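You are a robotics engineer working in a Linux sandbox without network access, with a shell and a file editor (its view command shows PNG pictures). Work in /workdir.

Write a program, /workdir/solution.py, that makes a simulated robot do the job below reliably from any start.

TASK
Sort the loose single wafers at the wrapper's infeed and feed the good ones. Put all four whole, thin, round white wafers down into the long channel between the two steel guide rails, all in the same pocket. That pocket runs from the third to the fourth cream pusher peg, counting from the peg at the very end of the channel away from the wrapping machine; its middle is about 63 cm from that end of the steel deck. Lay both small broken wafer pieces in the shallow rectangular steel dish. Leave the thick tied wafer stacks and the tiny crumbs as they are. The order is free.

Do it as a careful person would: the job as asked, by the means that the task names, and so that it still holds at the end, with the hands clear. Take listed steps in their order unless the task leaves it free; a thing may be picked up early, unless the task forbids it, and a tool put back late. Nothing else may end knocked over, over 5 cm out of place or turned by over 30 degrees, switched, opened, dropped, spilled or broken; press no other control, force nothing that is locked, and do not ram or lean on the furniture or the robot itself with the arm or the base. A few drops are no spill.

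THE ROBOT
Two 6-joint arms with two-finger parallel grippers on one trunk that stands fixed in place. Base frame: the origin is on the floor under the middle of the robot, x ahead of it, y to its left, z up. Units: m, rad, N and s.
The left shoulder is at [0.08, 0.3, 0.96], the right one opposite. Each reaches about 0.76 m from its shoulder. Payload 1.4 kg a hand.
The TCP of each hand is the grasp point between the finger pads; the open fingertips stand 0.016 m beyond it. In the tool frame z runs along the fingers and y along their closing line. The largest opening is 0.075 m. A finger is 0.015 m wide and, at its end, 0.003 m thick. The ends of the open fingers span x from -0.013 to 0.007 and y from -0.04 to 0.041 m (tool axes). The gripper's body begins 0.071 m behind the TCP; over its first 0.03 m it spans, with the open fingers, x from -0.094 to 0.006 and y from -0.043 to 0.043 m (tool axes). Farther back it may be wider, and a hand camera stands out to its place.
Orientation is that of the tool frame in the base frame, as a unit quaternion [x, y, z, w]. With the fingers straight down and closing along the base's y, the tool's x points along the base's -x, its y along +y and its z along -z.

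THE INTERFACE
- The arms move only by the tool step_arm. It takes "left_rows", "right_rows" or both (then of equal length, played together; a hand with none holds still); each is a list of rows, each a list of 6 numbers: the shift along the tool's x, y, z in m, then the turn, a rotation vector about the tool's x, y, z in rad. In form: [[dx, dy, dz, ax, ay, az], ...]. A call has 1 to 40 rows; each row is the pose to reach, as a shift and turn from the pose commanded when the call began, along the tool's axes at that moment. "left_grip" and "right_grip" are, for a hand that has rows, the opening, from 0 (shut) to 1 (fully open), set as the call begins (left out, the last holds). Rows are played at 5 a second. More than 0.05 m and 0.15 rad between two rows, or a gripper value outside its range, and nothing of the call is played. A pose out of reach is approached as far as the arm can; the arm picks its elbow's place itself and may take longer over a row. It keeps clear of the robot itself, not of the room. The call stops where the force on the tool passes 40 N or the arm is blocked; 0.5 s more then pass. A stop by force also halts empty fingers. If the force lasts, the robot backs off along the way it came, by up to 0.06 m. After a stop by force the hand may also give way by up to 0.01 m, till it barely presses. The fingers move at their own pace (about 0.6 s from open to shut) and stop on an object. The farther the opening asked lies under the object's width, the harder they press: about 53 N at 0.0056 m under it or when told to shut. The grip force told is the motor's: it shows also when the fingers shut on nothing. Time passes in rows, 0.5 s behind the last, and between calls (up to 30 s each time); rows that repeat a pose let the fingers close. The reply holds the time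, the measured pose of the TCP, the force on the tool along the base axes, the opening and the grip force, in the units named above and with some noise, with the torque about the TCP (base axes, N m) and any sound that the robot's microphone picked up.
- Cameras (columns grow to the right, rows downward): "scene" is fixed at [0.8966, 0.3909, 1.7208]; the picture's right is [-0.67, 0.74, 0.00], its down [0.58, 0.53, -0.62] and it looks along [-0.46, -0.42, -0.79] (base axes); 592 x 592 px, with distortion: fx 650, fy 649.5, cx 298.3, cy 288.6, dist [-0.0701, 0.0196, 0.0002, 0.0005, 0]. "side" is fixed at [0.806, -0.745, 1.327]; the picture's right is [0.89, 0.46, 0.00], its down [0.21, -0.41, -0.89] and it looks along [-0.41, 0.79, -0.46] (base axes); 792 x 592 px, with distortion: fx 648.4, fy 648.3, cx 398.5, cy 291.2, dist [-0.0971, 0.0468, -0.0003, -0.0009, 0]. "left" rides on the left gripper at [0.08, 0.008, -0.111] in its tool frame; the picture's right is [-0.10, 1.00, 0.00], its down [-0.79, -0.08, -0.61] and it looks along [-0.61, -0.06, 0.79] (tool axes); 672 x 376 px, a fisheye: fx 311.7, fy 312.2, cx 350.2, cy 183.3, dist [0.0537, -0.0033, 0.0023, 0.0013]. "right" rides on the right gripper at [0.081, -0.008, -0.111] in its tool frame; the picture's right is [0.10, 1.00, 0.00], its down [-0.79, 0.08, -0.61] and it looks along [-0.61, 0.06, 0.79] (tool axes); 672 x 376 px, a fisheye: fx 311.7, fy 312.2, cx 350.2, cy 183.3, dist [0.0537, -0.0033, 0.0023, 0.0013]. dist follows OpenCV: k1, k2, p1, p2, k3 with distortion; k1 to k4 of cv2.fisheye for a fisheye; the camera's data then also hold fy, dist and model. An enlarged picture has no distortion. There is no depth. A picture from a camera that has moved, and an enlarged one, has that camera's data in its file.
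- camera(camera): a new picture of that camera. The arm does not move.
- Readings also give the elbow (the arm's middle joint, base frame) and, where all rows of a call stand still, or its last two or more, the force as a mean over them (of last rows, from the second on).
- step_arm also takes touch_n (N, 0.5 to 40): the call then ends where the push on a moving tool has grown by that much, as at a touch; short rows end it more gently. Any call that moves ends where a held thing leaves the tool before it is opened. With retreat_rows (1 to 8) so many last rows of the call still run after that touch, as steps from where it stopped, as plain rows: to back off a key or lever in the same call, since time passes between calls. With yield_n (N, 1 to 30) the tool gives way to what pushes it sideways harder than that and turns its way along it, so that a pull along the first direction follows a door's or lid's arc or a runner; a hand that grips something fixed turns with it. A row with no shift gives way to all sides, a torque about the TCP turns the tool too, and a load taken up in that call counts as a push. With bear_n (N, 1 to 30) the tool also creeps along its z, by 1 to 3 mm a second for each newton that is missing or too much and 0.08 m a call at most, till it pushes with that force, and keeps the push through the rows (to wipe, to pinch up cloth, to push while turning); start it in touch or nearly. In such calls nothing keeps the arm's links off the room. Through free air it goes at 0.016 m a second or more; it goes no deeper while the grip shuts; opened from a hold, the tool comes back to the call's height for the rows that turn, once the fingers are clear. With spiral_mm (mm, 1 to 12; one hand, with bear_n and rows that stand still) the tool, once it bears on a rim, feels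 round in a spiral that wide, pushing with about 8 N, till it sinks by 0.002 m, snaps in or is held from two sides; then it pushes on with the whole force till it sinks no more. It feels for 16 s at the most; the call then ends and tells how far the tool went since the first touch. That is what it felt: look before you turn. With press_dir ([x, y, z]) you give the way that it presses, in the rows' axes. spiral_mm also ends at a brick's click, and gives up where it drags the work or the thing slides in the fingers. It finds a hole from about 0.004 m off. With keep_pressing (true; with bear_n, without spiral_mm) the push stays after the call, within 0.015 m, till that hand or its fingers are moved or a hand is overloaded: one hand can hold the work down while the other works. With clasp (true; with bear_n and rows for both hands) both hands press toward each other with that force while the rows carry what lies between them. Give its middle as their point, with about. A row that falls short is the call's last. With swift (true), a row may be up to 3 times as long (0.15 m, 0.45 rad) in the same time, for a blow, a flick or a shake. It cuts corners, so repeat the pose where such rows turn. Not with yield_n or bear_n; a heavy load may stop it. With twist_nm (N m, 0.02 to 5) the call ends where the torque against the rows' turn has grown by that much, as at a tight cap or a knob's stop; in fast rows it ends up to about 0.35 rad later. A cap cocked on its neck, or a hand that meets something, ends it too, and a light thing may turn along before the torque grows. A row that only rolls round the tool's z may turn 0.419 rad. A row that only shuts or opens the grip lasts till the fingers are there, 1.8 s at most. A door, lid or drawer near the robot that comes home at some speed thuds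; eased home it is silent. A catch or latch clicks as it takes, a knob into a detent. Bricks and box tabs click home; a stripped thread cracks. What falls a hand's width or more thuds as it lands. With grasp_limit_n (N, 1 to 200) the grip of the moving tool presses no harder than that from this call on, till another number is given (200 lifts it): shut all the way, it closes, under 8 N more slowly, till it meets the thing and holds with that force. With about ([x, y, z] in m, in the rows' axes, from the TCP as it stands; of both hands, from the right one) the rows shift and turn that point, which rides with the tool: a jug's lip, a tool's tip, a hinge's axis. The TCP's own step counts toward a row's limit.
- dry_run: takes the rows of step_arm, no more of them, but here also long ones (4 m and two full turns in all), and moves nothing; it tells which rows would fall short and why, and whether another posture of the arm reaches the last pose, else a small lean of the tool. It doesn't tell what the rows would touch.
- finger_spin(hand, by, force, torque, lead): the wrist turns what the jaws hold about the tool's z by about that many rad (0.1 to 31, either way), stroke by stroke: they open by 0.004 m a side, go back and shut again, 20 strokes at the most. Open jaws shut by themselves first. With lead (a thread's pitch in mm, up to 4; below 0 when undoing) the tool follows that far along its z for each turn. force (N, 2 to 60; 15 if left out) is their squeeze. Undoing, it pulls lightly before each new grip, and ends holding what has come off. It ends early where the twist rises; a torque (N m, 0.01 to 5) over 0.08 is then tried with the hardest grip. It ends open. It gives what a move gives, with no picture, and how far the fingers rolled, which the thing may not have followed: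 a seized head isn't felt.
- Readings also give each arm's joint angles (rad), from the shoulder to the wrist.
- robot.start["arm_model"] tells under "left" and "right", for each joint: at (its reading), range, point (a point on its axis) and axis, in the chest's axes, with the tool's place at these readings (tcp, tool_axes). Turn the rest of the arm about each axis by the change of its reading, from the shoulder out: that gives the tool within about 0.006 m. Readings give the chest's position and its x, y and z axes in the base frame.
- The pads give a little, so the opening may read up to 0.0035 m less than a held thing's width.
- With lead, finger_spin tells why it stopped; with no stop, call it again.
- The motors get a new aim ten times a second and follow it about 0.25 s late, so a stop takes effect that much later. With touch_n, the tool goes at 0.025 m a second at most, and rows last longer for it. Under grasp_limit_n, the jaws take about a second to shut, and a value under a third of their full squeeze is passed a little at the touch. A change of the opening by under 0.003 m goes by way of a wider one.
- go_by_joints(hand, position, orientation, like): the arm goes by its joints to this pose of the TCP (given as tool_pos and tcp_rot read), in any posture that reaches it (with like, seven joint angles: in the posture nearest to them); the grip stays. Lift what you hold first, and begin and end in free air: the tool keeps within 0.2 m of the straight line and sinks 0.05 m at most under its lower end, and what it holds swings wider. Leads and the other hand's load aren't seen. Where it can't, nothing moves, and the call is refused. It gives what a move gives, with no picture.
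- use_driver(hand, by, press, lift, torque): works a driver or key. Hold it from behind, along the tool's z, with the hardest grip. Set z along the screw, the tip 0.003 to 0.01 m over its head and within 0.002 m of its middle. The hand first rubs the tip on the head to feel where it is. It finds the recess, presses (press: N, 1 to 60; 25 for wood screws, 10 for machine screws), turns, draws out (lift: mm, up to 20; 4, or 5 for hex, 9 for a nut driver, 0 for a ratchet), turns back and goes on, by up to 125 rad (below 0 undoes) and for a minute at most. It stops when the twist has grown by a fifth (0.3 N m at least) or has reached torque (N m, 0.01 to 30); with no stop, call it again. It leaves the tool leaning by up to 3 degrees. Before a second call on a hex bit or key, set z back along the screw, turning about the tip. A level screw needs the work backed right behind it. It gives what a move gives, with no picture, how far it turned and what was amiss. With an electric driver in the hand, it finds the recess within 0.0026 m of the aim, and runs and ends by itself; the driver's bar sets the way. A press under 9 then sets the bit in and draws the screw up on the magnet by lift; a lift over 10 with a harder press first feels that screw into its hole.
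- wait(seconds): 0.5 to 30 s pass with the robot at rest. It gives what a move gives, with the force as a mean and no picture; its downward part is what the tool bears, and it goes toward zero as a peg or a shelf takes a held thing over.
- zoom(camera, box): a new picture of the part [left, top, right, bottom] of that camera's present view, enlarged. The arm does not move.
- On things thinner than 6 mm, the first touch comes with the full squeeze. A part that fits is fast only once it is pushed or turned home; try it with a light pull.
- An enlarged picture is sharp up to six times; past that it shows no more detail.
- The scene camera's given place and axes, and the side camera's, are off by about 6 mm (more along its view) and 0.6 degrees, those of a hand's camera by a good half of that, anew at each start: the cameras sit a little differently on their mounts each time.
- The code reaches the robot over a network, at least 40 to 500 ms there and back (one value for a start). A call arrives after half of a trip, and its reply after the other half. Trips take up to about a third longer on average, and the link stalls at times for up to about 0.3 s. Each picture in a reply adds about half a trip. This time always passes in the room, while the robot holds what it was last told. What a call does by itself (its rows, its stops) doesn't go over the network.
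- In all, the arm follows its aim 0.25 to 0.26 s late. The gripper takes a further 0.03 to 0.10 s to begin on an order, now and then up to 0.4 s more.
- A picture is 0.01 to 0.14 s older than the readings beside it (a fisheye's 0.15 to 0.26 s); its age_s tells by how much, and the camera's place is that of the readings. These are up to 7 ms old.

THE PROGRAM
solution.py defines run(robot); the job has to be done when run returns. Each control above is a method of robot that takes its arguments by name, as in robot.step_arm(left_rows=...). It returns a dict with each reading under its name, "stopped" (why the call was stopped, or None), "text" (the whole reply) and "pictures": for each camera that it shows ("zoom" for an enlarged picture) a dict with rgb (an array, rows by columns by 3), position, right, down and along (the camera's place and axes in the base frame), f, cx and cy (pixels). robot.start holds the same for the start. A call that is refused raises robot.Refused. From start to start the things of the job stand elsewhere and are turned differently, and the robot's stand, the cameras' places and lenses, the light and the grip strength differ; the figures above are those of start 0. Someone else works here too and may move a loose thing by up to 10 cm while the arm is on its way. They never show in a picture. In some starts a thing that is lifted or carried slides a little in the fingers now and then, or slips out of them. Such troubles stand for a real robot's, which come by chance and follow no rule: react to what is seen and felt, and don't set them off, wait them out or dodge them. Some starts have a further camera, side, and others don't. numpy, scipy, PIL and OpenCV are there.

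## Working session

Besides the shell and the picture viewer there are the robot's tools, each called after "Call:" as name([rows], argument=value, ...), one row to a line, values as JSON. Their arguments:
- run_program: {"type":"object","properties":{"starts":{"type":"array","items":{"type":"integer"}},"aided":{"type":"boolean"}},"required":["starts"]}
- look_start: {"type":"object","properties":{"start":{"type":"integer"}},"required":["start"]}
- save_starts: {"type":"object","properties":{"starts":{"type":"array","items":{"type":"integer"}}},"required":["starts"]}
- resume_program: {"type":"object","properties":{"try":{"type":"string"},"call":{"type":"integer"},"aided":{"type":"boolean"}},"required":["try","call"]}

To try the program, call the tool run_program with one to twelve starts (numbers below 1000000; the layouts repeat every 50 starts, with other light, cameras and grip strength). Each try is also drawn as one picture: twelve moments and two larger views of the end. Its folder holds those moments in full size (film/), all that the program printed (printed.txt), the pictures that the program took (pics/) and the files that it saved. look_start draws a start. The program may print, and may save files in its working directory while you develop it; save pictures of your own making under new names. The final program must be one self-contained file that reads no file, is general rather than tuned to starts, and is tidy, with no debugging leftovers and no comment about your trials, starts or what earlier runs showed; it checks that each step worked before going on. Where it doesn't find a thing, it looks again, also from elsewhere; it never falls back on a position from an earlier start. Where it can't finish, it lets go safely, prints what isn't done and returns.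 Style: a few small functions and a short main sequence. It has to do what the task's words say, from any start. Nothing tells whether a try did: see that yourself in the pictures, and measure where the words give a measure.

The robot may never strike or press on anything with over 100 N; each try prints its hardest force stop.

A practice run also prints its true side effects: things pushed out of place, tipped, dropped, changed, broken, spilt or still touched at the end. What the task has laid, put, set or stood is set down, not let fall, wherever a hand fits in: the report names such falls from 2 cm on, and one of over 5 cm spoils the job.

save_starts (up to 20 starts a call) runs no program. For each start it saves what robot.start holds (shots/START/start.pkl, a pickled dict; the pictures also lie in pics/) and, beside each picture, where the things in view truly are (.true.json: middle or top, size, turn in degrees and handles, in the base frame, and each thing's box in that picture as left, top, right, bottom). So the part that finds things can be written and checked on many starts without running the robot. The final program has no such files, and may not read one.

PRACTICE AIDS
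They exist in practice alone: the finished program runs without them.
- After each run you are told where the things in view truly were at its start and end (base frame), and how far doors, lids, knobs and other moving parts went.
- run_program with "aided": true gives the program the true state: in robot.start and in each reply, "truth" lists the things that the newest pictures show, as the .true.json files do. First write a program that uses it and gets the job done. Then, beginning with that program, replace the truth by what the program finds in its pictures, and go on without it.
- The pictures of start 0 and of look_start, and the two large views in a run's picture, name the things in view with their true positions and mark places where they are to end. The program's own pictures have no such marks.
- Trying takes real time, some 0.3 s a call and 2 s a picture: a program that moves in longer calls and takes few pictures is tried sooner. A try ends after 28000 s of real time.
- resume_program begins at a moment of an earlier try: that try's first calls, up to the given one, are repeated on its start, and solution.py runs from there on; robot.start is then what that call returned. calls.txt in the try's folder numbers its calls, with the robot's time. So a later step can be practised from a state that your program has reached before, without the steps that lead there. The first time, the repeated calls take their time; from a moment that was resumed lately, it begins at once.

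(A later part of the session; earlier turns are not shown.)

```bash
cd /workdir; cat > lib0.py <<'E'
import pickle, json, glob, numpy as np
def load(n): return pickle.load(open(f'shots/{n}/start.pkl','rb'))
def truth(n): return json.load(open(f'shots/{n}/pics/000_scene.true.json'))['things']
E
python3 -c "
from lib0 import *
for n in range(30):
    s=load(n); T=truth(n)
    print('==',n,'L',s['left_tool_pos'],'R',s['right_tool_pos'],'scene',s['pictures']['scene']['position'],s['pictures']['scene']['f'],s['pictures']['scene']['rgb'].shape, list(s['pictures']))
    for t in T:
        if 'carrier' in t['name']: continue
        print('   ',t['name'],t.get('centre',t.get('top')),t.get('size'),t.get('yaw'))
" | head -250
```

```text
== 0 L [0.3968, 0.3029, 0.886] R [0.3974, -0.3026, 0.8845] scene [0.8966 0.3909 1.7208] 650.0 (592, 592, 3) ['scene', 'right', 'left', 'side']
    broken wafer [0.553, 0.063, 0.882] [0.033, 0.036, 0.004] 90.0
    wafer dish [0.555, 0.299, 0.883] [0.2, 0.13] 90.0
    broken wafer [0.567, 0.147, 0.882] [0.046, 0.037, 0.004] -131.0
    single sago wafer [0.555, -0.021, 0.882] [0.074, 0.074, 0.004] 90.0
    tail feed pocket [0.75, -0.073, 0.88] [0.196, 0.078] 90.0
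    single sago wafer [0.555, -0.111, 0.882] [0.074, 0.074, 0.004] 90.0
    single sago wafer [0.555, -0.201, 0.882] [0.074, 0.074, 0.004] 90.0
    single sago wafer [0.557, -0.31, 0.882] [0.074, 0.074, 0.004] 130.0
    steel wafer dish [0.555, 0.299, 0.892] [0.22, 0.15, 0.025] 90.0
    medium tied wafer stack [0.55, 0.6, 0.917] [0.083, 0.074, 0.074] 90.0
    fanned tied wafer stack [0.75, 0.304, 0.916] [0.09, 0.074, 0.074] 90.0
    chain pusher [0.75, 0.25, 0.882] None None
    chain pusher [0.75, -0.395, 0.882] None None
== 1 L [0.3025, 0.2978, 0.8884] R [0.3072, -0.3021, 0.8845] scene [ 0.6866 -0.5808  1.6182] 616.1 (592, 592, 3) ['scene', 'right', 'left', 'side']
    broken wafer [0.453, 0.044, 0.882] [0.033, 0.036, 0.004] 90.0
    wafer dish [0.44, 0.307, 0.883] [0.2, 0.13] 80.0
    broken wafer [0.473, 0.106, 0.882] [0.046, 0.037, 0.004] 29.0
    single sago wafer [0.474, -0.028, 0.882] [0.074, 0.074, 0.004] 168.0
    tail feed pocket [0.65, -0.073, 0.88] [0.196, 0.078] 90.0
    single sago wafer [0.455, -0.13, 0.882] [0.074, 0.074, 0.004] 90.0
    single sago wafer [0.455, -0.22, 0.882] [0.074, 0.074, 0.004] 90.0
    single sago wafer [0.45, -0.323, 0.882] [0.074, 0.074, 0.004] -134.0
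    steel wafer dish [0.44, 0.307, 0.892] [0.22, 0.15, 0.025] 80.0
    medium tied wafer stack [0.45, 0.6, 0.917] [0.083, 0.074, 0.074] 90.0
    fanned tied wafer stack [0.65, 0.304, 0.916] [0.09, 0.074, 0.074] 90.0
    chain pusher [0.65, 0.25, 0.882] None None
    chain pusher [0.65, -0.395, 0.882] None None
    chain pusher [0.65, -0.277, 0.782] None None
== 2 L [0.3024, 0.3017, 0.8911] R [0.3069, -0.2978, 0.8847] scene [ 0.9203 -0.2691  1.7046] 616.0 (592, 592, 3) ['scene', 'right', 'left', 'side']
    broken wafer [0.453, -0.006, 0.882] [0.033, 0.036, 0.004] 90.0
    wafer dish [0.437, 0.212, 0.883] [0.2, 0.13] -93.0
    broken wafer [0.452, 0.057, 0.882] [0.046, 0.037, 0.004] 90.0
    single sago wafer [0.465, -0.078, 0.882] [0.074, 0.074, 0.004] 99.0
    tail feed pocket [0.65, -0.123, 0.88] [0.196, 0.078] 90.0
    single sago wafer [0.455, -0.18, 0.882] [0.074, 0.074, 0.004] 90.0
    single sago wafer [0.455, -0.27, 0.882] [0.074, 0.074, 0.004] 90.0
    single sago wafer [0.468, -0.371, 0.882] [0.074, 0.074, 0.004] -25.0
    steel wafer dish [0.437, 0.212, 0.892] [0.22, 0.15, 0.025] -93.0
    medium tied wafer stack [0.45, 0.55, 0.917] [0.083, 0.074, 0.074] 90.0
    chain pusher [0.65, -0.23, 0.882] None None
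    fanned tied wafer stack [0.65, 0.254, 0.916] [0.09, 0.074, 0.074] 90.0
    chain pusher [0.65, 0.2, 0.882] None None
    chain pusher [0.65, 0.415, 0.882] None None
== 3 L [0.3039, 0.3022, 0.8844] R [0.3059, -0.3005, 0.8843] scene [1.0581 0.3051 1.5538] 563.0 (592, 592, 3) ['scene', 'right', 'left', 'side']
    broken wafer [0.445, 0.062, 0.882] [0.033, 0.036, 0.004] -41.0
    wafer dish [0.455, 0.294, 0.883] [0.2, 0.13] 90.0
    broken wafer [0.461, 0.141, 0.882] [0.046, 0.037, 0.004] -35.0
    single sago wafer [0.455, -0.026, 0.882] [0.074, 0.074, 0.004] 90.0
    tail feed pocket [0.65, -0.073, 0.88] [0.196, 0.078] 90.0
    single sago wafer [0.455, -0.116, 0.882] [0.074, 0.074, 0.004] 90.0
    single sago wafer [0.455, -0.206, 0.882] [0.074, 0.074, 0.004] 90.0
    single sago wafer [0.446, -0.322, 0.882] [0.074, 0.074, 0.004] -35.0
    steel wafer dish [0.455, 0.294, 0.892] [0.22, 0.15, 0.025] 90.0
    medium tied wafer stack [0.45, 0.6, 0.917] [0.083, 0.074, 0.074] 90.0
    fanned tied wafer stack [0.65, 0.304, 0.916] [0.09, 0.074, 0.074] 90.0
    chain pusher [0.65, 0.25, 0.882] None None
    chain pusher [0.65, -0.395, 0.882] None None
    chain pusher [0.65, -0.18, 0.882] None None
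== 4 L [0.3982, 0.2971, 0.8853] R [0.3968, -0.2996, 0.8846] scene [0.9544 0.4061 1.6866] 655.8 (592, 592, 3) ['scene', 'right', 'left', 'side']
    broken wafer [0.553, 0.06, 0.882] [0.033, 0.036, 0.004] 90.0
    wafer dish [0.555, 0.296, 0.883] [0.2, 0.13] 90.0
    broken wafer [0.578, 0.134, 0.882] [0.046, 0.037, 0.004] -98.0
    single sago wafer [0.56, -0.021, 0.882] [0.074, 0.074, 0.004] -178.0
    tail feed pocket [0.75, -0.073, 0.88] [0.196, 0.078] 90.0
    single sago wafer [0.555, -0.114, 0.882] [0.074, 0.074, 0.004] 90.0
    single sago wafer [0.555, -0.204, 0.882] [0.074, 0.074, 0.004] 90.0
    single sago wafer [0.555, -0.294, 0.882] [0.074, 0.074, 0.004] 90.0
    steel wafer dish [0.555, 0.296, 0.892] [0.22, 0.15, 0.025] 90.0
    medium tied wafer stack [0.55, 0.6, 0.917] [0.083, 0.074, 0.074] 90.0
    fanned tied wafer stack [0.75, 0.304, 0.916] [0.09, 0.074, 0.074] 90.0
    chain pusher [0.75, 0.25, 0.882] None None
    chain pusher [0.75, -0.395, 0.882] None None
== 5 L [0.3971, 0.3, 0.8867] R [0.399, -0.2996, 0.8859] scene [0.9576 0.5933 1.6128] 685.1 (592, 592, 3) ['scene', 'right', 'left', 'side']
    broken wafer [0.518, 0.138, 0.882] [0.033, 0.036, 0.004] 88.0
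    wafer dish [0.537, 0.38, 0.883] [0.2, 0.13] 90.0
    broken wafer [0.529, 0.225, 0.882] [0.046, 0.037, 0.004] 90.0
    single sago wafer [0.537, 0.06, 0.882] [0.074, 0.074, 0.004] 90.0
    tail feed pocket [0.75, 0.027, 0.88] [0.196, 0.078] 90.0
    single sago wafer [0.537, -0.03, 0.882] [0.074, 0.074, 0.004] 90.0
    single sago wafer [0.537, -0.12, 0.882] [0.074, 0.074, 0.004] 90.0
    single sago wafer [0.537, -0.21, 0.882] [0.074, 0.074, 0.004] 90.0
    steel wafer dish [0.537, 0.38, 0.892] [0.22, 0.15, 0.025] 90.0
    chain pusher [0.75, -0.295, 0.882] None None
    chain pusher [0.75, 0.35, 0.882] None None
    fanned tied wafer stack [0.75, 0.404, 0.916] [0.09, 0.074, 0.074] 90.0
    chain pusher [0.75, 0.135, 0.882] None None
== 6 L [0.3938, 0.3028, 0.891] R [0.3968, -0.3018, 0.8845] scene [0.5606 0.6117 1.6661] 510.9 (592, 592, 3) ['scene', 'right', 'left', 'side']
    broken wafer [0.544, 0.039, 0.882] [0.033, 0.036, 0.004] 79.0
    wafer dish [0.56, 0.305, 0.883] [0.2, 0.13] -88.0
    broken wafer [0.546, 0.108, 0.882] [0.046, 0.037, 0.004] 106.0
    single sago wafer [0.555, -0.04, 0.882] [0.074, 0.074, 0.004] 90.0
    tail feed pocket [0.75, -0.073, 0.88] [0.196, 0.078] 90.0
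    single sago wafer [0.555, -0.13, 0.882] [0.074, 0.074, 0.004] 90.0
    single sago wafer [0.555, -0.22, 0.882] [0.074, 0.074, 0.004] 90.0
    single sago wafer [0.555, -0.31, 0.882] [0.074, 0.074, 0.004] 90.0
    steel wafer dish [0.56, 0.305, 0.892] [0.22, 0.15, 0.025] -88.0
    medium tied wafer stack [0.55, 0.6, 0.917] [0.083, 0.074, 0.074] 90.0
    fanned tied wafer stack [0.75, 0.304, 0.916] [0.09, 0.074, 0.074] 90.0
    chain pusher [0.75, -0.395, 0.882] None None
    chain pusher [0.75, -0.18, 0.882] None None
    chain pusher [0.75, 0.465, 0.882] None None
    long tied wafer stack [0.75, 0.517, 0.916] [0.09, 0.074, 0.074] 90.0
    sliding guide rail [0.823, 0.287, 0.903] None None
== 7 L [0.3045, 0.3006, 0.8846] R [0.3062, -0.3001, 0.8843] scene [1.0454 0.5609 1.9991] 744.4 (592, 592, 3) ['scene', 'right', 'left', 'side']
    broken wafer [0.453, 0.054, 0.882] [0.033, 0.036, 0.004] 90.0
    wafer dish [0.45, 0.376, 0.883] [0.2, 0.13] -92.0
    broken wafer [0.452, 0.117, 0.882] [0.046, 0.037, 0.004] 90.0
    single sago wafer [0.465, -0.03, 0.882] [0.074, 0.074, 0.004] 94.0
    tail feed pocket [0.65, -0.073, 0.88] [0.196, 0.078] 90.0
    single sago wafer [0.455, -0.12, 0.882] [0.074, 0.074, 0.004] 90.0
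    single sago wafer [0.436, -0.212, 0.882] [0.074, 0.074, 0.004] 91.0
    single sago wafer [0.459, -0.315, 0.882] [0.074, 0.074, 0.004] 129.0
    steel wafer dish [0.45, 0.376, 0.892] [0.22, 0.15, 0.025] -92.0
    medium tied wafer stack [0.45, 0.6, 0.917] [0.083, 0.074, 0.074] 90.0
    fanned tied wafer stack [0.65, 0.304, 0.916] [0.09, 0.074, 0.074] 90.0
    chain pusher [0.65, 0.25, 0.882] None None
    chain pusher [0.65, -0.395, 0.882] None None
    chain pusher [0.65, -0.277, 0.782] None None
== 8 L [0.3057, 0.2993, 0.8849] R [0.3067, -0.3001, 0.8846] scene [ 1.0543 -0.3992  1.495 ] 644.8 (592, 592, 3) ['scene', 'right', 'left', 'side']
    broken wafer [0.45, 0.095, 0.882] [0.033, 0.036, 0.004] 133.0
    wafer dish [0.432, 0.444, 0.883] [0.2, 0.13] 89.0
    broken wafer [0.46, 0.158, 0.882] [0.046, 0.037, 0.004] 25.0
    single sago wafer [0.437, 0.004, 0.882] [0.074, 0.074, 0.004] 91.0
    tail feed pocket [0.65, -0.023, 0.88] [0.196, 0.078] 90.0
    single sago wafer [0.455, -0.098, 0.882] [0.074, 0.074, 0.004] 90.0
    single sago wafer [0.455, -0.188, 0.882] [0.074, 0.074, 0.004] 90.0
    single sago wafer [0.455, -0.278, 0.882] [0.074, 0.074, 0.004] 90.0
    steel wafer dish [0.432, 0.444, 0.892] [0.22, 0.15, 0.025] 89.0
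    chain pusher [0.65, 0.3, 0.882] None None
    chain pusher [0.65, -0.345, 0.882] None None
    fanned tied wafer stack [0.65, 0.354, 0.916] [0.09, 0.074, 0.074] 90.0
    medium tied wafer stack [0.45, 0.65, 0.917] [0.083, 0.074, 0.074] 90.0
== 9 L [0.393, 0.3028, 0.8872] R [0.3984, -0.3001, 0.8844] scene [ 0.907  -0.5952  1.5156] 633.9 (592, 592, 3) ['scene', 'right', 'left', 'side']
    broken wafer [0.545, 0.049, 0.882] [0.033, 0.036, 0.004] 92.0
    wafer dish [0.555, 0.296, 0.883] [0.2, 0.13] 90.0
    broken wafer [0.536, 0.115, 0.882] [0.046, 0.037, 0.004] 172.0
    single sago wafer [0.555, -0.024, 0.882] [0.074, 0.074, 0.004] 90.0
    tail feed pocket [0.75, -0.073, 0.88] [0.196, 0.078] 90.0
    single sago wafer [0.555, -0.114, 0.882] [0.074, 0.074, 0.004] 90.0
    single sago wafer [0.555, -0.204, 0.882] [0.074, 0.074, 0.004] 90.0
    single sago wafer [0.543, -0.319, 0.882] [0.074, 0.074, 0.004] 36.0
    steel wafer dish [0.555, 0.296, 0.892] [0.22, 0.15, 0.025] 90.0
    medium tied wafer stack [0.55, 0.6, 0.917] [0.083, 0.074, 0.074] 90.0
    fanned tied wafer stack [0.75, 0.304, 0.916] [0.09, 0.074, 0.074] 90.0
    chain pusher [0.75, 0.25, 0.882] None None
    chain pusher [0.75, -0.395, 0.882] None None
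    wafer crumb [0.729, 0.15, 0.881] [0.007, 0.004, 0.002] 115.0
== 10 L [0.3969, 0.3, 0.8849] R [0.3971, -0.298, 0.8841] scene [0.7113 0.8336 1.499 ] 609.8 (592, 592, 3) ['scene', 'right', 'left', 'side']
    broken wafer [0.548, 0.138, 0.882] [0.033, 0.036, 0.004] 155.0
    wafer dish [0.545, 0.375, 0.883] [0.2, 0.13] 98.0
    broken wafer [0.553, 0.215, 0.882] [0.046, 0.037, 0.004] 0.0
    single sago wafer [0.538, 0.06, 0.882] [0.074, 0.074, 0.004] 90.0
    tail feed pocket [0.75, 0.027, 0.88] [0.196, 0.078] 90.0
    single sago wafer [0.538, -0.03, 0.882] [0.074, 0.074, 0.004] 90.0
    single sago wafer [0.538, -0.12, 0.882] [0.074, 0.074, 0.004] 90.0
    single sago wafer [0.563, -0.23, 0.882] [0.074, 0.074, 0.004] -67.0
    steel wafer dish [0.545, 0.375, 0.892] [0.22, 0.15, 0.025] 98.0
    chain pusher [0.75, -0.295, 0.882] None None
    chain pusher [0.75, 0.35, 0.882] None None
    fanned tied wafer stack [0.75, 0.404, 0.916] [0.09, 0.074, 0.074] 90.0
    chain pusher [0.75, 0.253, 0.782] None None
== 11 L [0.3972, 0.2996, 0.885] R [0.3991, -0.3029, 0.8845] scene [1.0784 0.5447 1.5825] 624.0 (592, 592, 3) ['scene', 'right', 'left', 'side']
    broken wafer [0.54, 0.158, 0.882] [0.033, 0.036, 0.004] 26.0
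    wafer dish [0.555, 0.394, 0.883] [0.2, 0.13] 90.0
    broken wafer [0.549, 0.238, 0.882] [0.046, 0.037, 0.004] -10.0
    single sago wafer [0.555, 0.074, 0.882] [0.074, 0.074, 0.004] 90.0
    tail feed pocket [0.75, 0.027, 0.88] [0.196, 0.078] 90.0
    single sago wafer [0.555, -0.016, 0.882] [0.074, 0.074, 0.004] 90.0
    single sago wafer [0.555, -0.106, 0.882] [0.074, 0.074, 0.004] 90.0
    single sago wafer [0.533, -0.229, 0.882] [0.074, 0.074, 0.004] 146.0
    steel wafer dish [0.555, 0.394, 0.892] [0.22, 0.15, 0.025] 90.0
    chain pusher [0.75, -0.295, 0.882] None None
    chain pusher [0.75, 0.35, 0.882] None None
    fanned tied wafer stack [0.75, 0.404, 0.916] [0.09, 0.074, 0.074] 90.0
    chain pusher [0.75, 0.135, 0.882] None None
    chain pusher [0.75, -0.509, 0.873] None None
    chain pusher [0.75, -0.08, 0.882] None None
    medium tied wafer stack [0.55, 0.7, 0.917] [0.083, 0.074, 0.074] 90.0
== 12 L [0.3978, 0.3026, 0.8941] R [0.4013, -0.3027, 0.89] scene [ 1.1828 -0.3284  1.4935] 617.3 (592, 592, 3) ['scene', 'right', 'left', 'side']
    broken wafer [0.553, 0.062, 0.882] [0.033, 0.036, 0.004] 90.0
    wafer dish [0.555, 0.298, 0.883] [0.2, 0.13] 90.0
    broken wafer [0.558, 0.149, 0.882] [0.046, 0.037, 0.004] -178.0
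    single sago wafer [0.555, -0.022, 0.882] [0.074, 0.074, 0.004] 90.0
    tail feed pocket [0.75, -0.073, 0.88] [0.196, 0.078] 90.0
    single sago wafer [0.555, -0.112, 0.882] [0.074, 0.074, 0.004] 90.0
    single sago wafer [0.555, -0.202, 0.882] [0.074, 0.074, 0.004] 90.0
    single sago wafer [0.541, -0.312, 0.882] [0.074, 0.074, 0.004] -132.0
    steel wafer dish [0.555, 0.298, 0.892] [0.22, 0.15, 0.025] 90.0
    medium tied wafer stack [0.55, 0.6, 0.917] [0.083, 0.074, 0.074] 90.0
    fanned tied wafer stack [0.75, 0.304, 0.916] [0.09, 0.074, 0.074] 90.0
    chain pusher [0.75, 0.25, 0.882] None None
    chain pusher [0.75, -0.395, 0.882] None None
    chain pusher [0.75, -0.18, 0.882] None None
== 13 L [0.307, 0.3005, 0.8846] R [0.3052, -0.3002, 0.8841] scene [0.6717 0.6119 1.6373] 551.4 (592, 592, 3) ['scene', 'right', 'left', 'side']
    broken wafer [0.445, 0.007, 0.882] [0.033, 0.036, 0.004] -68.0
    wafer dish [0.447, 0.312, 0.883] [0.2, 0.13] -96.0
    broken wafer [0.438, 0.086, 0.882] [0.046, 0.037, 0.004] 24.0
    single sago wafer [0.455, -0.075, 0.882] [0.074, 0.074, 0.004] 90.0
    tail feed pocket [0.65, -0.123, 0.88] [0.196, 0.078] 90.0
    single sago wafer [0.463, -0.164, 0.882] [0.074, 0.074, 0.004] 3.0
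    single sago wafer [0.455, -0.255, 0.882] [0.074, 0.074, 0.004] 90.0
    single sago wafer [0.465, -0.374, 0.882] [0.074, 0.074, 0.004] 104.0
    steel wafer dish [0.447, 0.312, 0.892] [0.22, 0.15, 0.025] -96.0
    medium tied wafer stack [0.45, 0.55, 0.917] [0.083, 0.074, 0.074] 90.0
    fanned tied wafer stack [0.65, 0.254, 0.916] [0.09, 0.074, 0.074] 90.0
    chain pusher [0.65, -0.23, 0.882] None None
    chain pusher [0.65, 0.2, 0.882] None None
    chain pusher [0.65, 0.318, 0.782] None None
== 14 L [0.307, 0.2998, 0.8854] R [0.3062, -0.2985, 0.8845] scene [0.9882 0.4978 1.9952] 744.4 (592, 592, 3) ['scene', 'right', 'left', 'side']
    broken wafer [0.453, 0.061, 0.882] [0.033, 0.036, 0.004] 90.0
    wafer dish [0.455, 0.297, 0.883] [0.2, 0.13] 90.0
    broken wafer [0.442, 0.127, 0.882] [0.046, 0.037, 0.004] 162.0
    single sago wafer [0.455, -0.023, 0.882] [0.074, 0.074, 0.004] 90.0
    tail feed pocket [0.65, -0.073, 0.88] [0.196, 0.078] 90.0
    single sago wafer [0.455, -0.113, 0.882] [0.074, 0.074, 0.004] 90.0
    single sago wafer [0.455, -0.203, 0.882] [0.074, 0.074, 0.004] 90.0
    single sago wafer [0.455, -0.293, 0.882] [0.074, 0.074, 0.004] 90.0
    steel wafer dish [0.455, 0.297, 0.892] [0.22, 0.15, 0.025] 90.0
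    medium tied wafer stack [0.45, 0.6, 0.917] [0.083, 0.074, 0.074] 90.0
    fanned tied wafer stack [0.65, 0.304, 0.916] [0.09, 0.074, 0.074] 90.0
    chain pusher [0.65, 0.25, 0.882] None None
    chain pusher [0.65, -0.395, 0.882] None None
    chain pusher [0.65, -0.18, 0.882] None None
== 15 L [0.3975, 0.2999, 0.8867] R [0.3982, -0.3003, 0.8855] scene [0.9829 0.3206 1.7096] 592.6 (592, 592, 3) ['scene', 'right', 'left', 'side']
    broken wafer [0.558, 0.061, 0.882] [0.033, 0.036, 0.004] 48.0
    wafer dish [0.555, 0.3, 0.883] [0.2, 0.13] 90.0
    broken wafer [0.539, 0.142, 0.882] [0.046, 0.037, 0.004] -126.0
    single sago wafer [0.555, -0.02, 0.882] [0.074, 0.074, 0.004] 90.0
    tail feed pocket [0.75, -0.073, 0.88] [0.196, 0.078] 90.0
    single sago wafer [0.555, -0.11, 0.882] [0.074, 0.074, 0.004] 90.0
    single sago wafer [0.556, -0.213, 0.882] [0.074, 0.074, 0.004] -76.0
    single sago wafer [0.547, -0.321, 0.882] [0.074, 0.074, 0.004] 103.0
    steel wafer dish [0.555, 0.3, 0.892] [0.22, 0.15, 0.025] 90.0
    medium tied wafer stack [0.55, 0.6, 0.917] [0.083, 0.074, 0.074] 90.0
    fanned tied wafer stack [0.75, 0.304, 0.916] [0.09, 0.074, 0.074] 90.0
    chain pusher [0.75, 0.25, 0.882] None None
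    chain pusher [0.75, -0.395, 0.882] None None
    chain pusher [0.75, -0.18, 0.882] None None
== 16 L [0.3075, 0.2988, 0.8852] R [0.3063, -0.298, 0.8846] scene [0.7469 0.7612 1.5585] 622.2 (592, 592, 3) ['scene', 'right', 'left', 'side']
    broken wafer [0.47, 0.133, 0.882] [0.033, 0.036, 0.004] 11.0
    wafer dish [0.448, 0.398, 0.883] [0.2, 0.13] 82.0
    broken wafer [0.458, 0.235, 0.882] [0.046, 0.037, 0.004] -15.0
    single sago wafer [0.482, 0.048, 0.882] [0.074, 0.074, 0.004] -1.0
    tail feed pocket [0.65, 0.027, 0.88] [0.196, 0.078] 90.0
    single sago wafer [0.455, -0.045, 0.882] [0.074, 0.074, 0.004] 90.0
    single sago wafer [0.455, -0.135, 0.882] [0.074, 0.074, 0.004] 90.0
    single sago wafer [0.455, -0.225, 0.882] [0.074, 0.074, 0.004] 90.0
    steel wafer dish [0.448, 0.398, 0.892] [0.22, 0.15, 0.025] 82.0
    chain pusher [0.65, -0.295, 0.882] None NoneException ignored on flushing sys.stdout:
BrokenPipeError: [Errno 32] Broken pipe
```

```bash
cd /workdir; mkdir -p my; python3 -c "
from lib0 import *
from PIL import Image
for k in range(2):
    im=Image.new('RGB',(592*3,592*2))
    for i in range(6):
        s=load(k*6+i); im.paste(Image.fromarray(s['pictures']['scene']['rgb']),(592*(i%3),592*(i//3)))
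    im.save(f'my/scenes{k}.png')
"
```

```text
(no output)
```

View /workdir/my/scenes0.png

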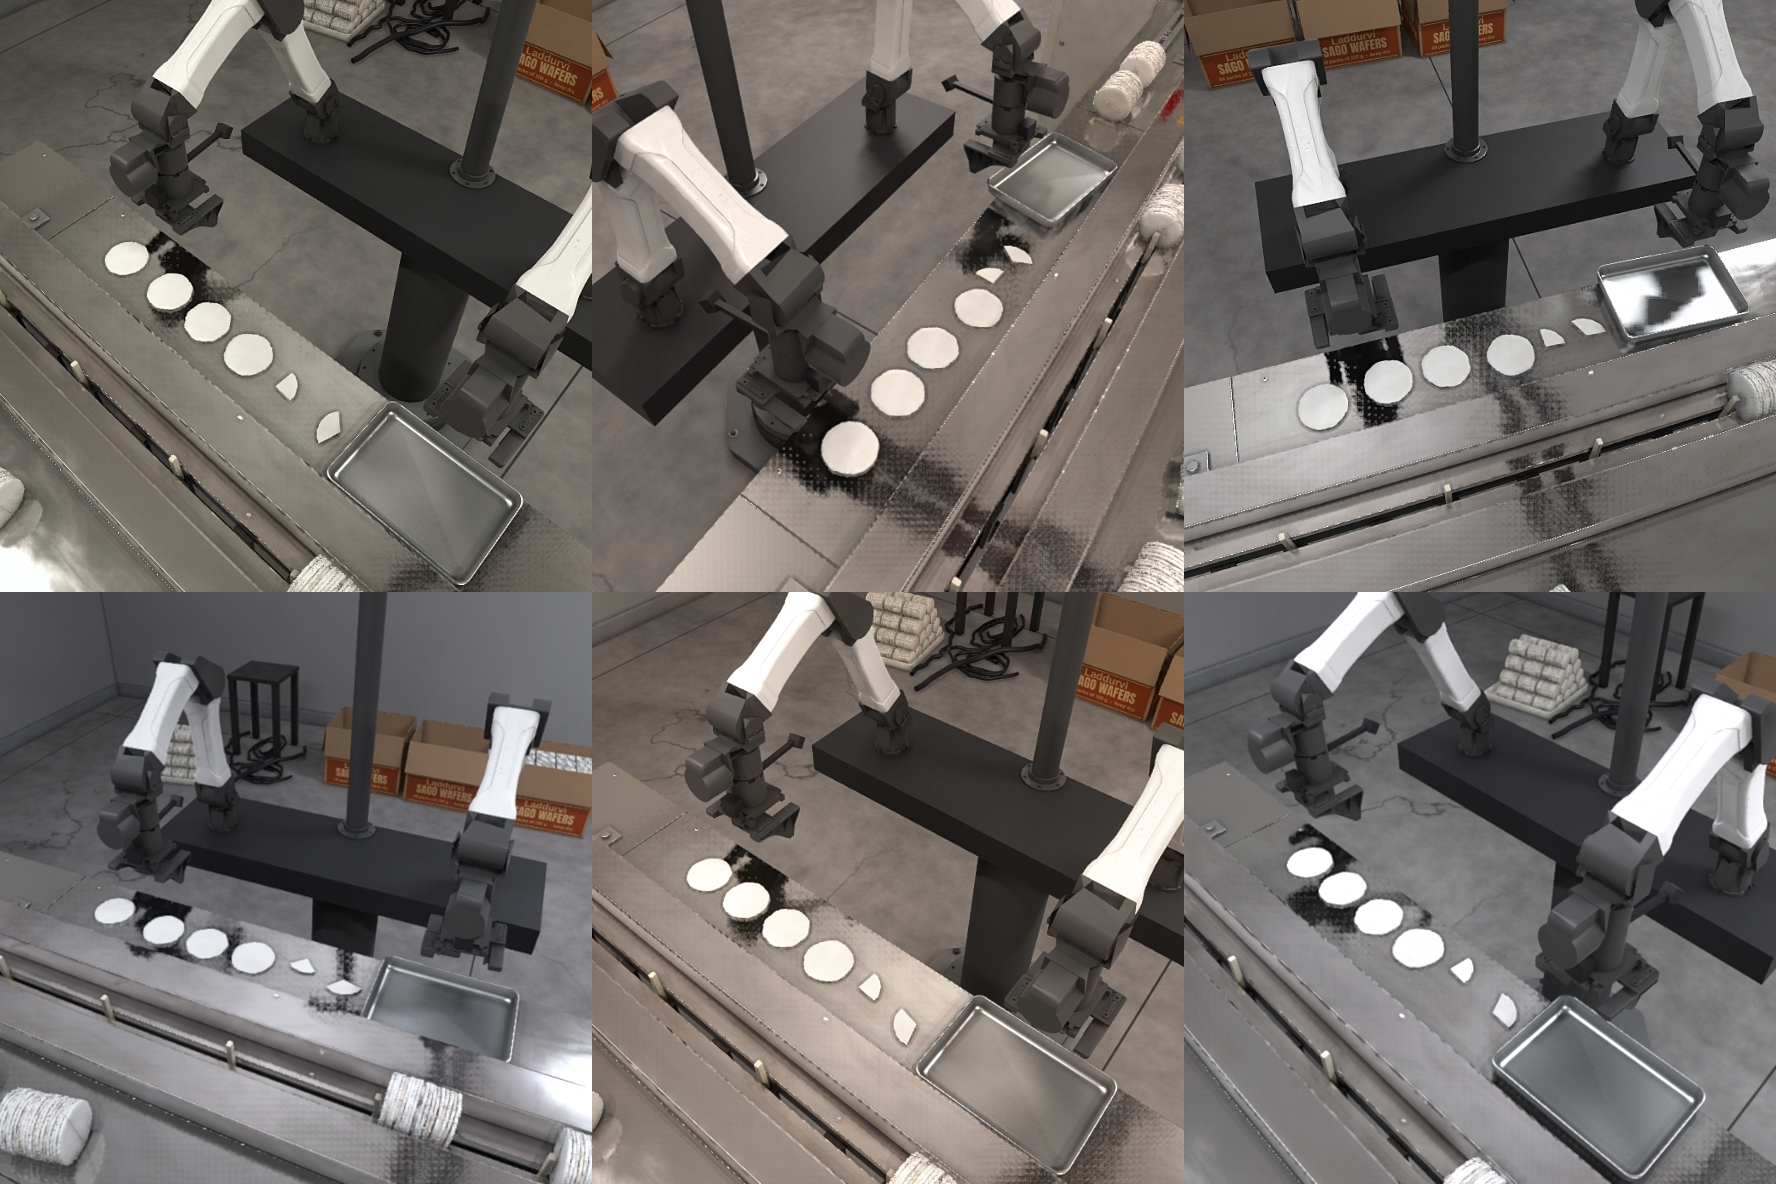

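View /workdir/my/scenes1.png

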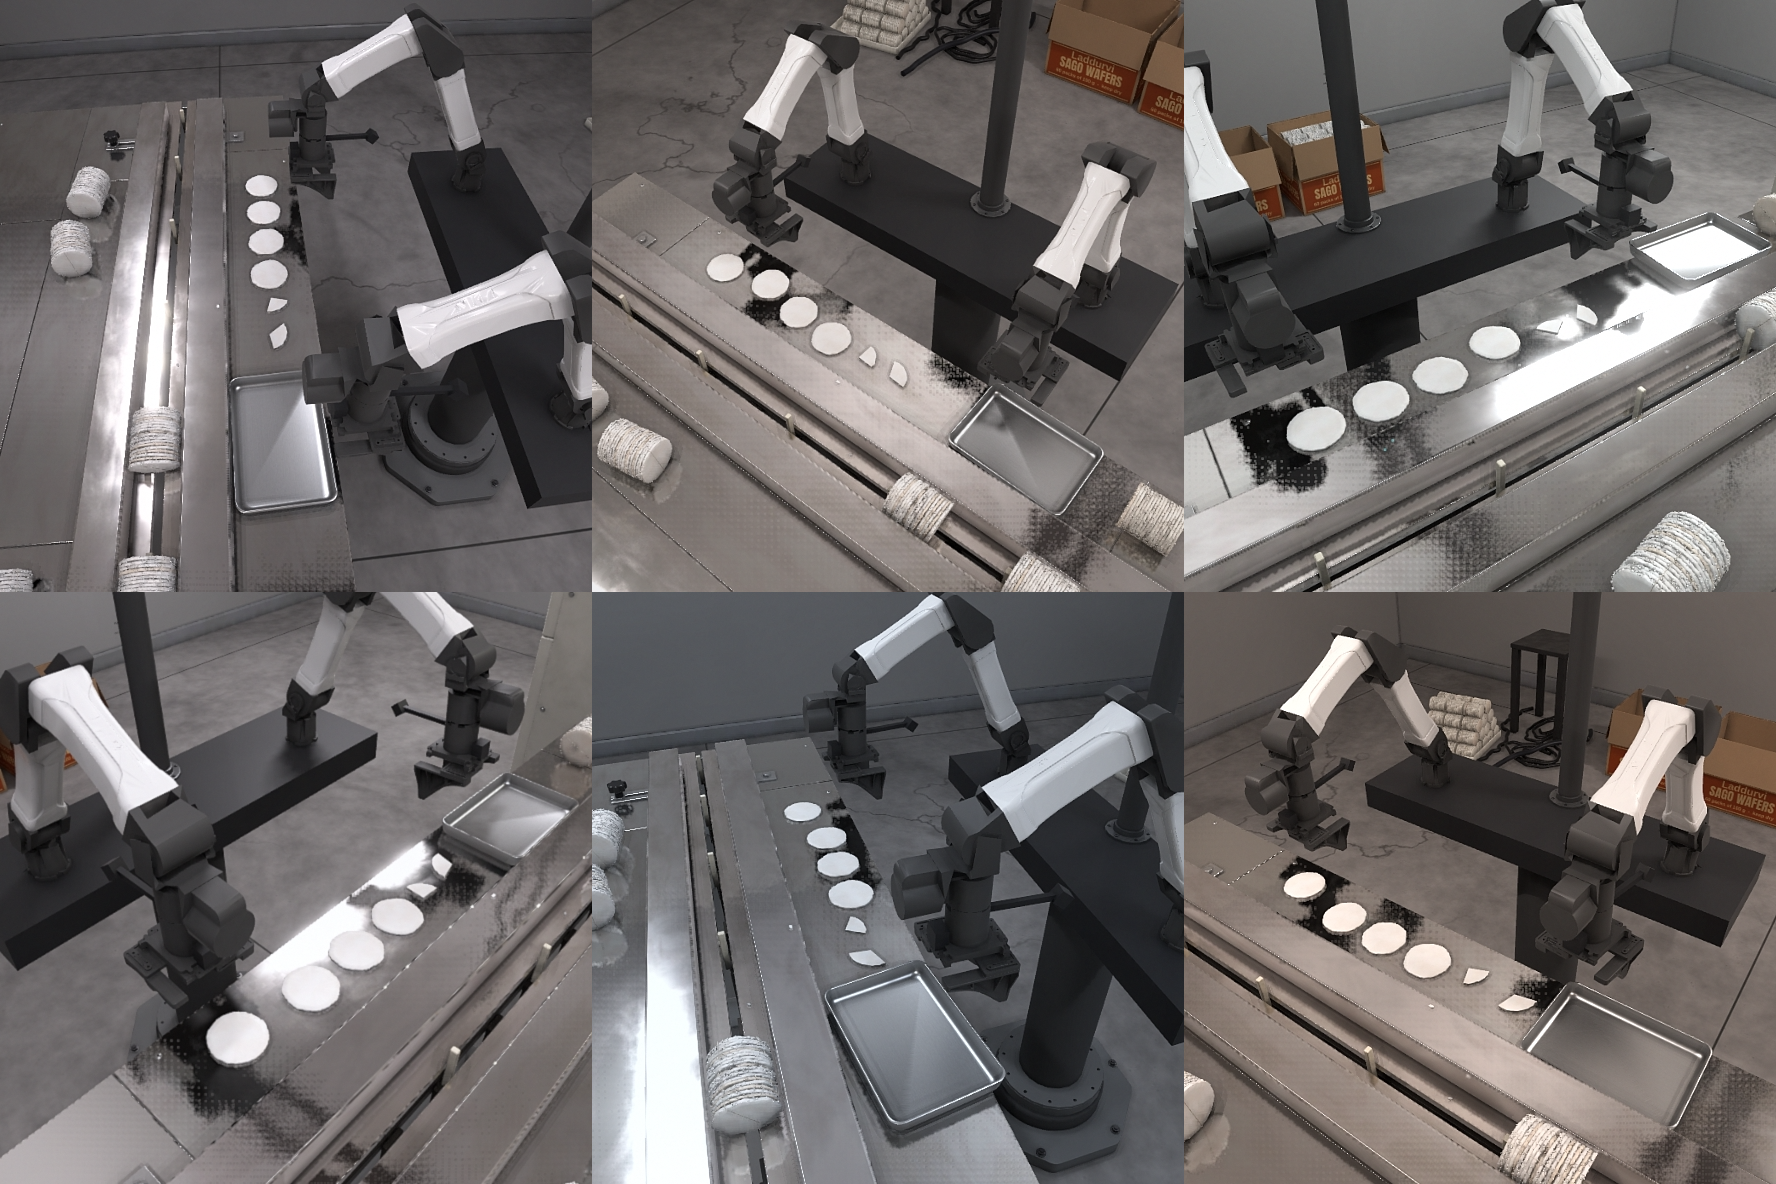

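```bash
cd /workdir; python3 -c "
from lib0 import *
from PIL import Image
im=Image.new('RGB',(792*2,592*2))
for i,n in enumerate([0,1,5,8]):
    s=load(n); im.paste(Image.fromarray(s['pictures']['side']['rgb']),(792*(i%2),592*(i//2)))
im.save(f'my/sides.png')
import collections
for n in range(30):
    s=load(n); T=truth(n)
    pk=[t['top'] for t in T if t['name']=='tail feed pocket']
    d=[(t['centre'],t['yaw']) for t in T if t['name']=='steel wafer dish']
    print(n,pk,d,round(s['left_tool_pos'][0],2),s['chest position'],'side' in s['pictures'] and (s['pictures']['side']['position'],s['pictures']['side']['rgb'].shape), sorted(set(t['name'] for t in T)-{'broken wafer','wafer dish','single sago wafer','tail feed pocket','steel wafer dish','chain pusher','chain carrier','fanned tied wafer stack','medium tied wafer stack'}))
"
cat > solution.py <<'E'
def run(robot):
    for box in ([450,330,792,592],[520,430,700,592],[140,380,420,592],[560,180,760,380],[150,200,400,450]):
        robot.zoom(camera='side', box=box)
    for box in ([0,250,200,450],[100,400,300,592],[100,70,260,240]):
        robot.zoom(camera='scene', box=box)
E
```

```text
0 [[0.75, -0.073, 0.88]] [([0.555, 0.299, 0.892], 90.0)] 0.4 [0.0001, 0.0001, 0.9598] (array([ 0.806, -0.745,  1.327]), (592, 792, 3)) []
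1 [[0.65, -0.073, 0.88]] [([0.44, 0.307, 0.892], 80.0)] 0.3 [-0.0, 0.0, 0.9599] (array([0.8207, 0.7801, 1.2482]), (592, 792, 3)) []
2 [[0.65, -0.123, 0.88]] [([0.437, 0.212, 0.892], -93.0)] 0.3 [-0.0, 0.0002, 0.9598] (array([ 1.0233, -0.9911,  1.5112]), (592, 792, 3)) []
3 [[0.65, -0.073, 0.88]] [([0.455, 0.294, 0.892], 90.0)] 0.3 [-0.0002, -0.0001, 0.96] (array([ 0.8037, -0.7442,  1.2341]), (592, 792, 3)) []
4 [[0.75, -0.073, 0.88]] [([0.555, 0.296, 0.892], 90.0)] 0.4 [-0.0, 0.0001, 0.9599] (array([ 0.777 , -0.7797,  1.1853]), (592, 792, 3)) []
5 [[0.75, 0.027, 0.88]] [([0.537, 0.38, 0.892], 90.0)] 0.4 [-0.0001, -0.0001, 0.9601] (array([ 1.2777, -0.2409,  1.3574]), (592, 792, 3)) []
6 [[0.75, -0.073, 0.88]] [([0.56, 0.305, 0.892], -88.0)] 0.39 [-0.0, 0.0, 0.9599] (array([1.0417, 0.6726, 1.3148]), (592, 792, 3)) ['long tied wafer stack', 'sliding guide rail']
7 [[0.65, -0.073, 0.88]] [([0.45, 0.376, 0.892], -92.0)] 0.3 [-0.0, 0.0, 0.96] (array([ 0.6607, -0.8046,  1.1617]), (592, 792, 3)) []
8 [[0.65, -0.023, 0.88]] [([0.432, 0.444, 0.892], 89.0)] 0.31 [-0.0, 0.0001, 0.96] (array([0.7831, 0.9274, 1.3154]), (592, 792, 3)) []
9 [[0.75, -0.073, 0.88]] [([0.555, 0.296, 0.892], 90.0)] 0.39 [0.0, 0.0, 0.9599] (array([1.2444, 0.3837, 1.3528]), (592, 792, 3)) ['wafer crumb']
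10 [[0.75, 0.027, 0.88]] [([0.545, 0.375, 0.892], 98.0)] 0.4 [-0.0002, 0.0001, 0.9601] (array([ 0.748 , -0.7015,  1.3787]), (592, 792, 3)) []
11 [[0.75, 0.027, 0.88]] [([0.555, 0.394, 0.892], 90.0)] 0.4 [0.0001, -0.0, 0.9599] (array([ 0.651 , -1.0632,  1.4698]), (592, 792, 3)) []
12 [[0.75, -0.073, 0.88]] [([0.555, 0.298, 0.892], 90.0)] 0.4 [-0.0001, -0.0, 0.9601] (array([ 0.9891, -1.0215,  1.4714]), (592, 792, 3)) []
13 [[0.65, -0.123, 0.88]] [([0.447, 0.312, 0.892], -96.0)] 0.31 [0.0, 0.0001, 0.96] (array([ 0.6745, -0.8394,  1.2261]), (592, 792, 3)) []
14 [[0.65, -0.073, 0.88]] [([0.455, 0.297, 0.892], 90.0)] 0.31 [0.0001, 0.0001, 0.96] (array([ 0.872 , -1.0425,  1.3513]), (592, 792, 3)) []
15 [[0.75, -0.073, 0.88]] [([0.555, 0.3, 0.892], 90.0)] 0.4 [0.0, -0.0001, 0.9599] (array([ 0.5988, -1.1467,  1.3783]), (592, 792, 3)) []
16 [[0.65, 0.027, 0.88]] [([0.448, 0.398, 0.892], 82.0)] 0.31 [0.0002, 0.0001, 0.9602] (array([1.2767, 0.1389, 1.366 ]), (592, 792, 3)) []
17 [[0.65, -0.073, 0.88]] [([0.45, 0.284, 0.892], 83.0)] 0.3 [0.0, 0.0, 0.9601] (array([0.8798, 0.7205, 1.2228]), (592, 792, 3)) ['long tied wafer stack', 'sliding guide rail']
18 [[0.75, 0.027, 0.88]] [([0.555, 0.394, 0.892], 90.0)] 0.4 [0.0, -0.0001, 0.9598] (array([ 0.5974, -0.7582,  1.2882]), (592, 792, 3)) []
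19 [[0.65, -0.073, 0.88]] [([0.441, 0.304, 0.892], -87.0)] 0.31 [0.0, 0.0001, 0.96] (array([ 1.0056, -0.9979,  1.3887]), (592, 792, 3)) []
20 [[0.65, -0.073, 0.88]] [([0.437, 0.28, 0.892], 90.0)] 0.3 [-0.0, 0.0002, 0.9598] (array([ 1.0655, -0.4673,  1.3588]), (592, 792, 3)) ['long tied wafer stack']
21 [[0.65, 0.027, 0.88]] [([0.455, 0.38, 0.892], 90.0)] 0.31 [0.0001, -0.0, 0.9601] (array([0.761 , 0.8992, 1.1967]), (592, 792, 3)) []
22 [[0.65, -0.073, 0.88]] [([0.449, 0.272, 0.892], -93.0)] 0.31 [-0.0002, -0.0, 0.9599] (array([ 0.6575, -0.7778,  1.2355]), (592, 792, 3)) []
23 [[0.75, 0.027, 0.88]] [([0.536, 0.38, 0.892], 90.0)] 0.4 [-0.0001, 0.0001, 0.96] (array([ 0.6498, -0.7503,  1.2618]), (592, 792, 3)) ['sliding guide rail']
24 [[0.65, -0.023, 0.88]] [([0.435, 0.367, 0.892], 85.0)] 0.31 [0.0, -0.0001, 0.9601] (array([ 0.7702, -0.7363,  1.1771]), (592, 792, 3)) []
25 [[0.65, -0.073, 0.88]] [([0.438, 0.287, 0.892], -86.0)] 0.31 [0.0001, 0.0001, 0.96] (array([ 0.5497, -0.7644,  1.3578]), (592, 792, 3)) ['long tied wafer stack']
26 [[0.75, -0.073, 0.88]] [([0.555, 0.28, 0.892], 90.0)] 0.4 [0.0001, -0.0001, 0.9601] (array([0.8974, 0.7115, 1.3574]), (592, 792, 3)) []
27 [[0.65, -0.073, 0.88]] [([0.455, 0.293, 0.892], 90.0)] 0.31 [0.0, 0.0, 0.9599] (array([ 0.8652, -0.6956,  1.2856]), (592, 792, 3)) ['long tied wafer stack']
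28 [[0.75, 0.027, 0.88]] [([0.555, 0.37, 0.892], 90.0)] 0.4 [0.0001, -0.0, 0.96] (array([ 0.9201, -0.6479,  1.3499]), (592, 792, 3)) []
29 [[0.65, -0.123, 0.88]] [([0.435, 0.221, 0.892], -96.0)] 0.31 [0.0003, 0.0001, 0.96] (array([ 0.7977, -0.7933,  1.1941]), (592, 792, 3)) ['long tied wafer stack']
```

View /workdir/my/sides.png

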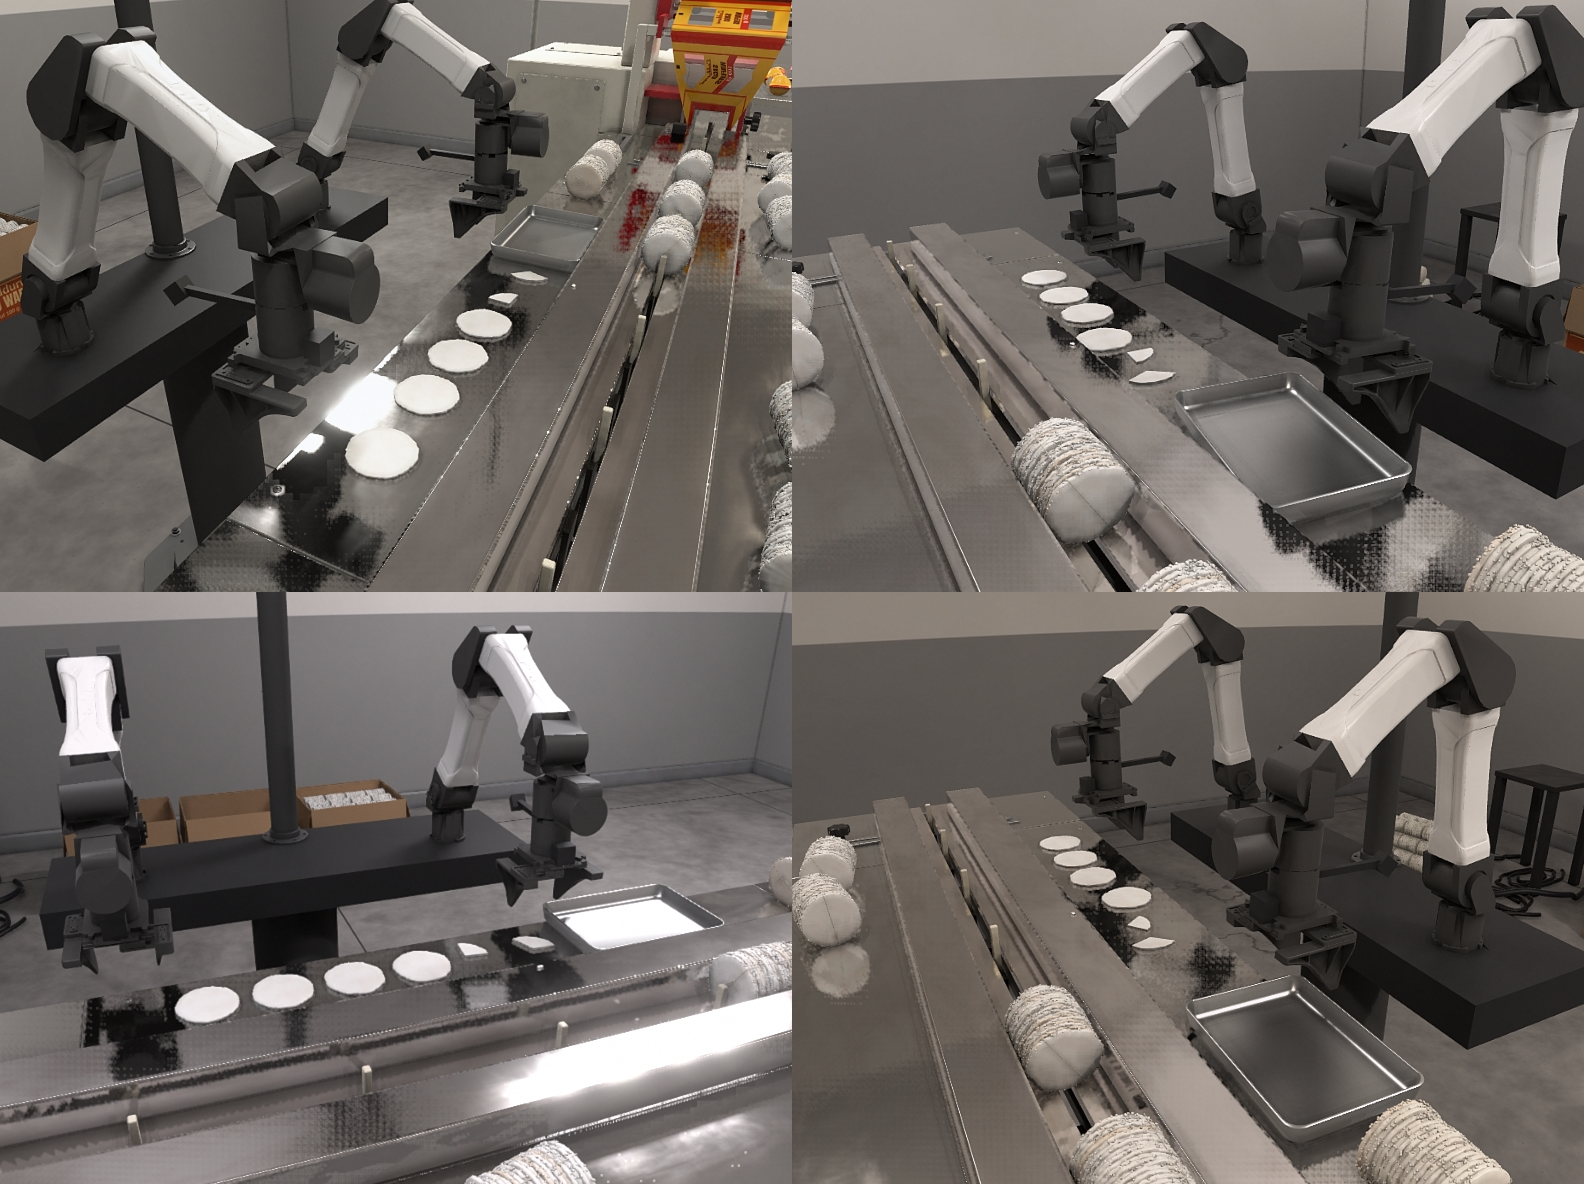

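Call:
run_program(starts=[0], aided=true)

```text
start 0: the program ran to its end; ended at 3 s after 8 calls; force stops 0; side effects: none; picture: runs/004_start0/film.png
truly, at the start (base frame, m): broken wafer middle [0.553, 0.063, 0.882], turned 90.0 degrees; wafer dish top [0.555, 0.299, 0.883], turned 90.0 degrees; broken wafer middle [0.567, 0.147, 0.882], turned -131.0 degrees; single sago wafer middle [0.555, -0.021, 0.882], turned 90.0 degrees; tail feed pocket top [0.75, -0.073, 0.88], turned 90.0 degrees; single sago wafer middle [0.555, -0.111, 0.882], turned 90.0 degrees; single sago wafer middle [0.555, -0.201, 0.882], turned 90.0 degrees; single sago wafer middle [0.557, -0.31, 0.882], turned 130.0 degrees; steel wafer dish middle [0.555, 0.299, 0.892], turned 90.0 degrees; medium tied wafer stack middle [0.55, 0.6, 0.917], turned 90.0 degrees; fanned tied wafer stack middle [0.75, 0.304, 0.916], turned 90.0 degrees; chain pusher middle [0.75, 0.25, 0.882], slid to -0.0 (shut -0.104, open 0.004); chain carrier middle [0.746, -0.277, 0.794], slid to 0.0 (shut -0.363, open 1.749); chain pusher middle [0.75, -0.395, 0.882], slid to -0.0 (shut -0.104, open 0.004); chain carrier middle [0.746, 0.25, 0.794], slid to 0.0 (shut -0.89, open 1.223); chain carrier middle [0.745, 0.368, 0.794], slid to 0.0 (shut -1.008, open 1.104)
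truly, at the end (base frame, m): broken wafer middle [0.553, 0.063, 0.882], turned 90.0 degrees; wafer dish top [0.555, 0.299, 0.883], turned 90.0 degrees; broken wafer middle [0.567, 0.147, 0.882], turned -131.0 degrees; single sago wafer middle [0.555, -0.021, 0.882], turned 90.0 degrees; tail feed pocket top [0.75, -0.073, 0.88], turned 90.0 degrees; single sago wafer middle [0.555, -0.111, 0.882], turned 90.0 degrees; single sago wafer middle [0.555, -0.201, 0.882], turned 90.0 degrees; single sago wafer middle [0.557, -0.31, 0.882], turned 130.0 degrees; steel wafer dish middle [0.555, 0.299, 0.892], turned 90.0 degrees; medium tied wafer stack middle [0.55, 0.6, 0.917], turned 90.0 degrees; fanned tied wafer stack middle [0.75, 0.304, 0.916], turned 90.0 degrees; chain pusher middle [0.75, 0.25, 0.882], slid to -0.0 (shut -0.104, open 0.004); chain carrier middle [0.746, -0.277, 0.794], slid to 0.0 (shut -0.363, open 1.749); chain pusher middle [0.75, -0.395, 0.882], slid to -0.0 (shut -0.104, open 0.004); chain carrier middle [0.746, 0.25, 0.794], slid to 0.0 (shut -0.89, open 1.223); chain carrier middle [0.745, 0.368, 0.794], slid to 0.0 (shut -1.008, open 1.104)
truly, parts that move: chain pusher slides from -104 (shut) to 4 (open) mm: -0 at the start, -0 to -0 on the way, -0 at the end; chain carrier slides from -363 (shut) to 1749 (open) mm: 0 at the start, 0 to 0 on the way, 0 at the end; chain carrier slides from -890 (shut) to 1223 (open) mm: 0 at the start, 0 to 0 on the way, 0 at the end; chain carrier slides from -1008 (shut) to 1104 (open) mm: 0 at the start, 0 to 0 on the way, 0 at the end
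```

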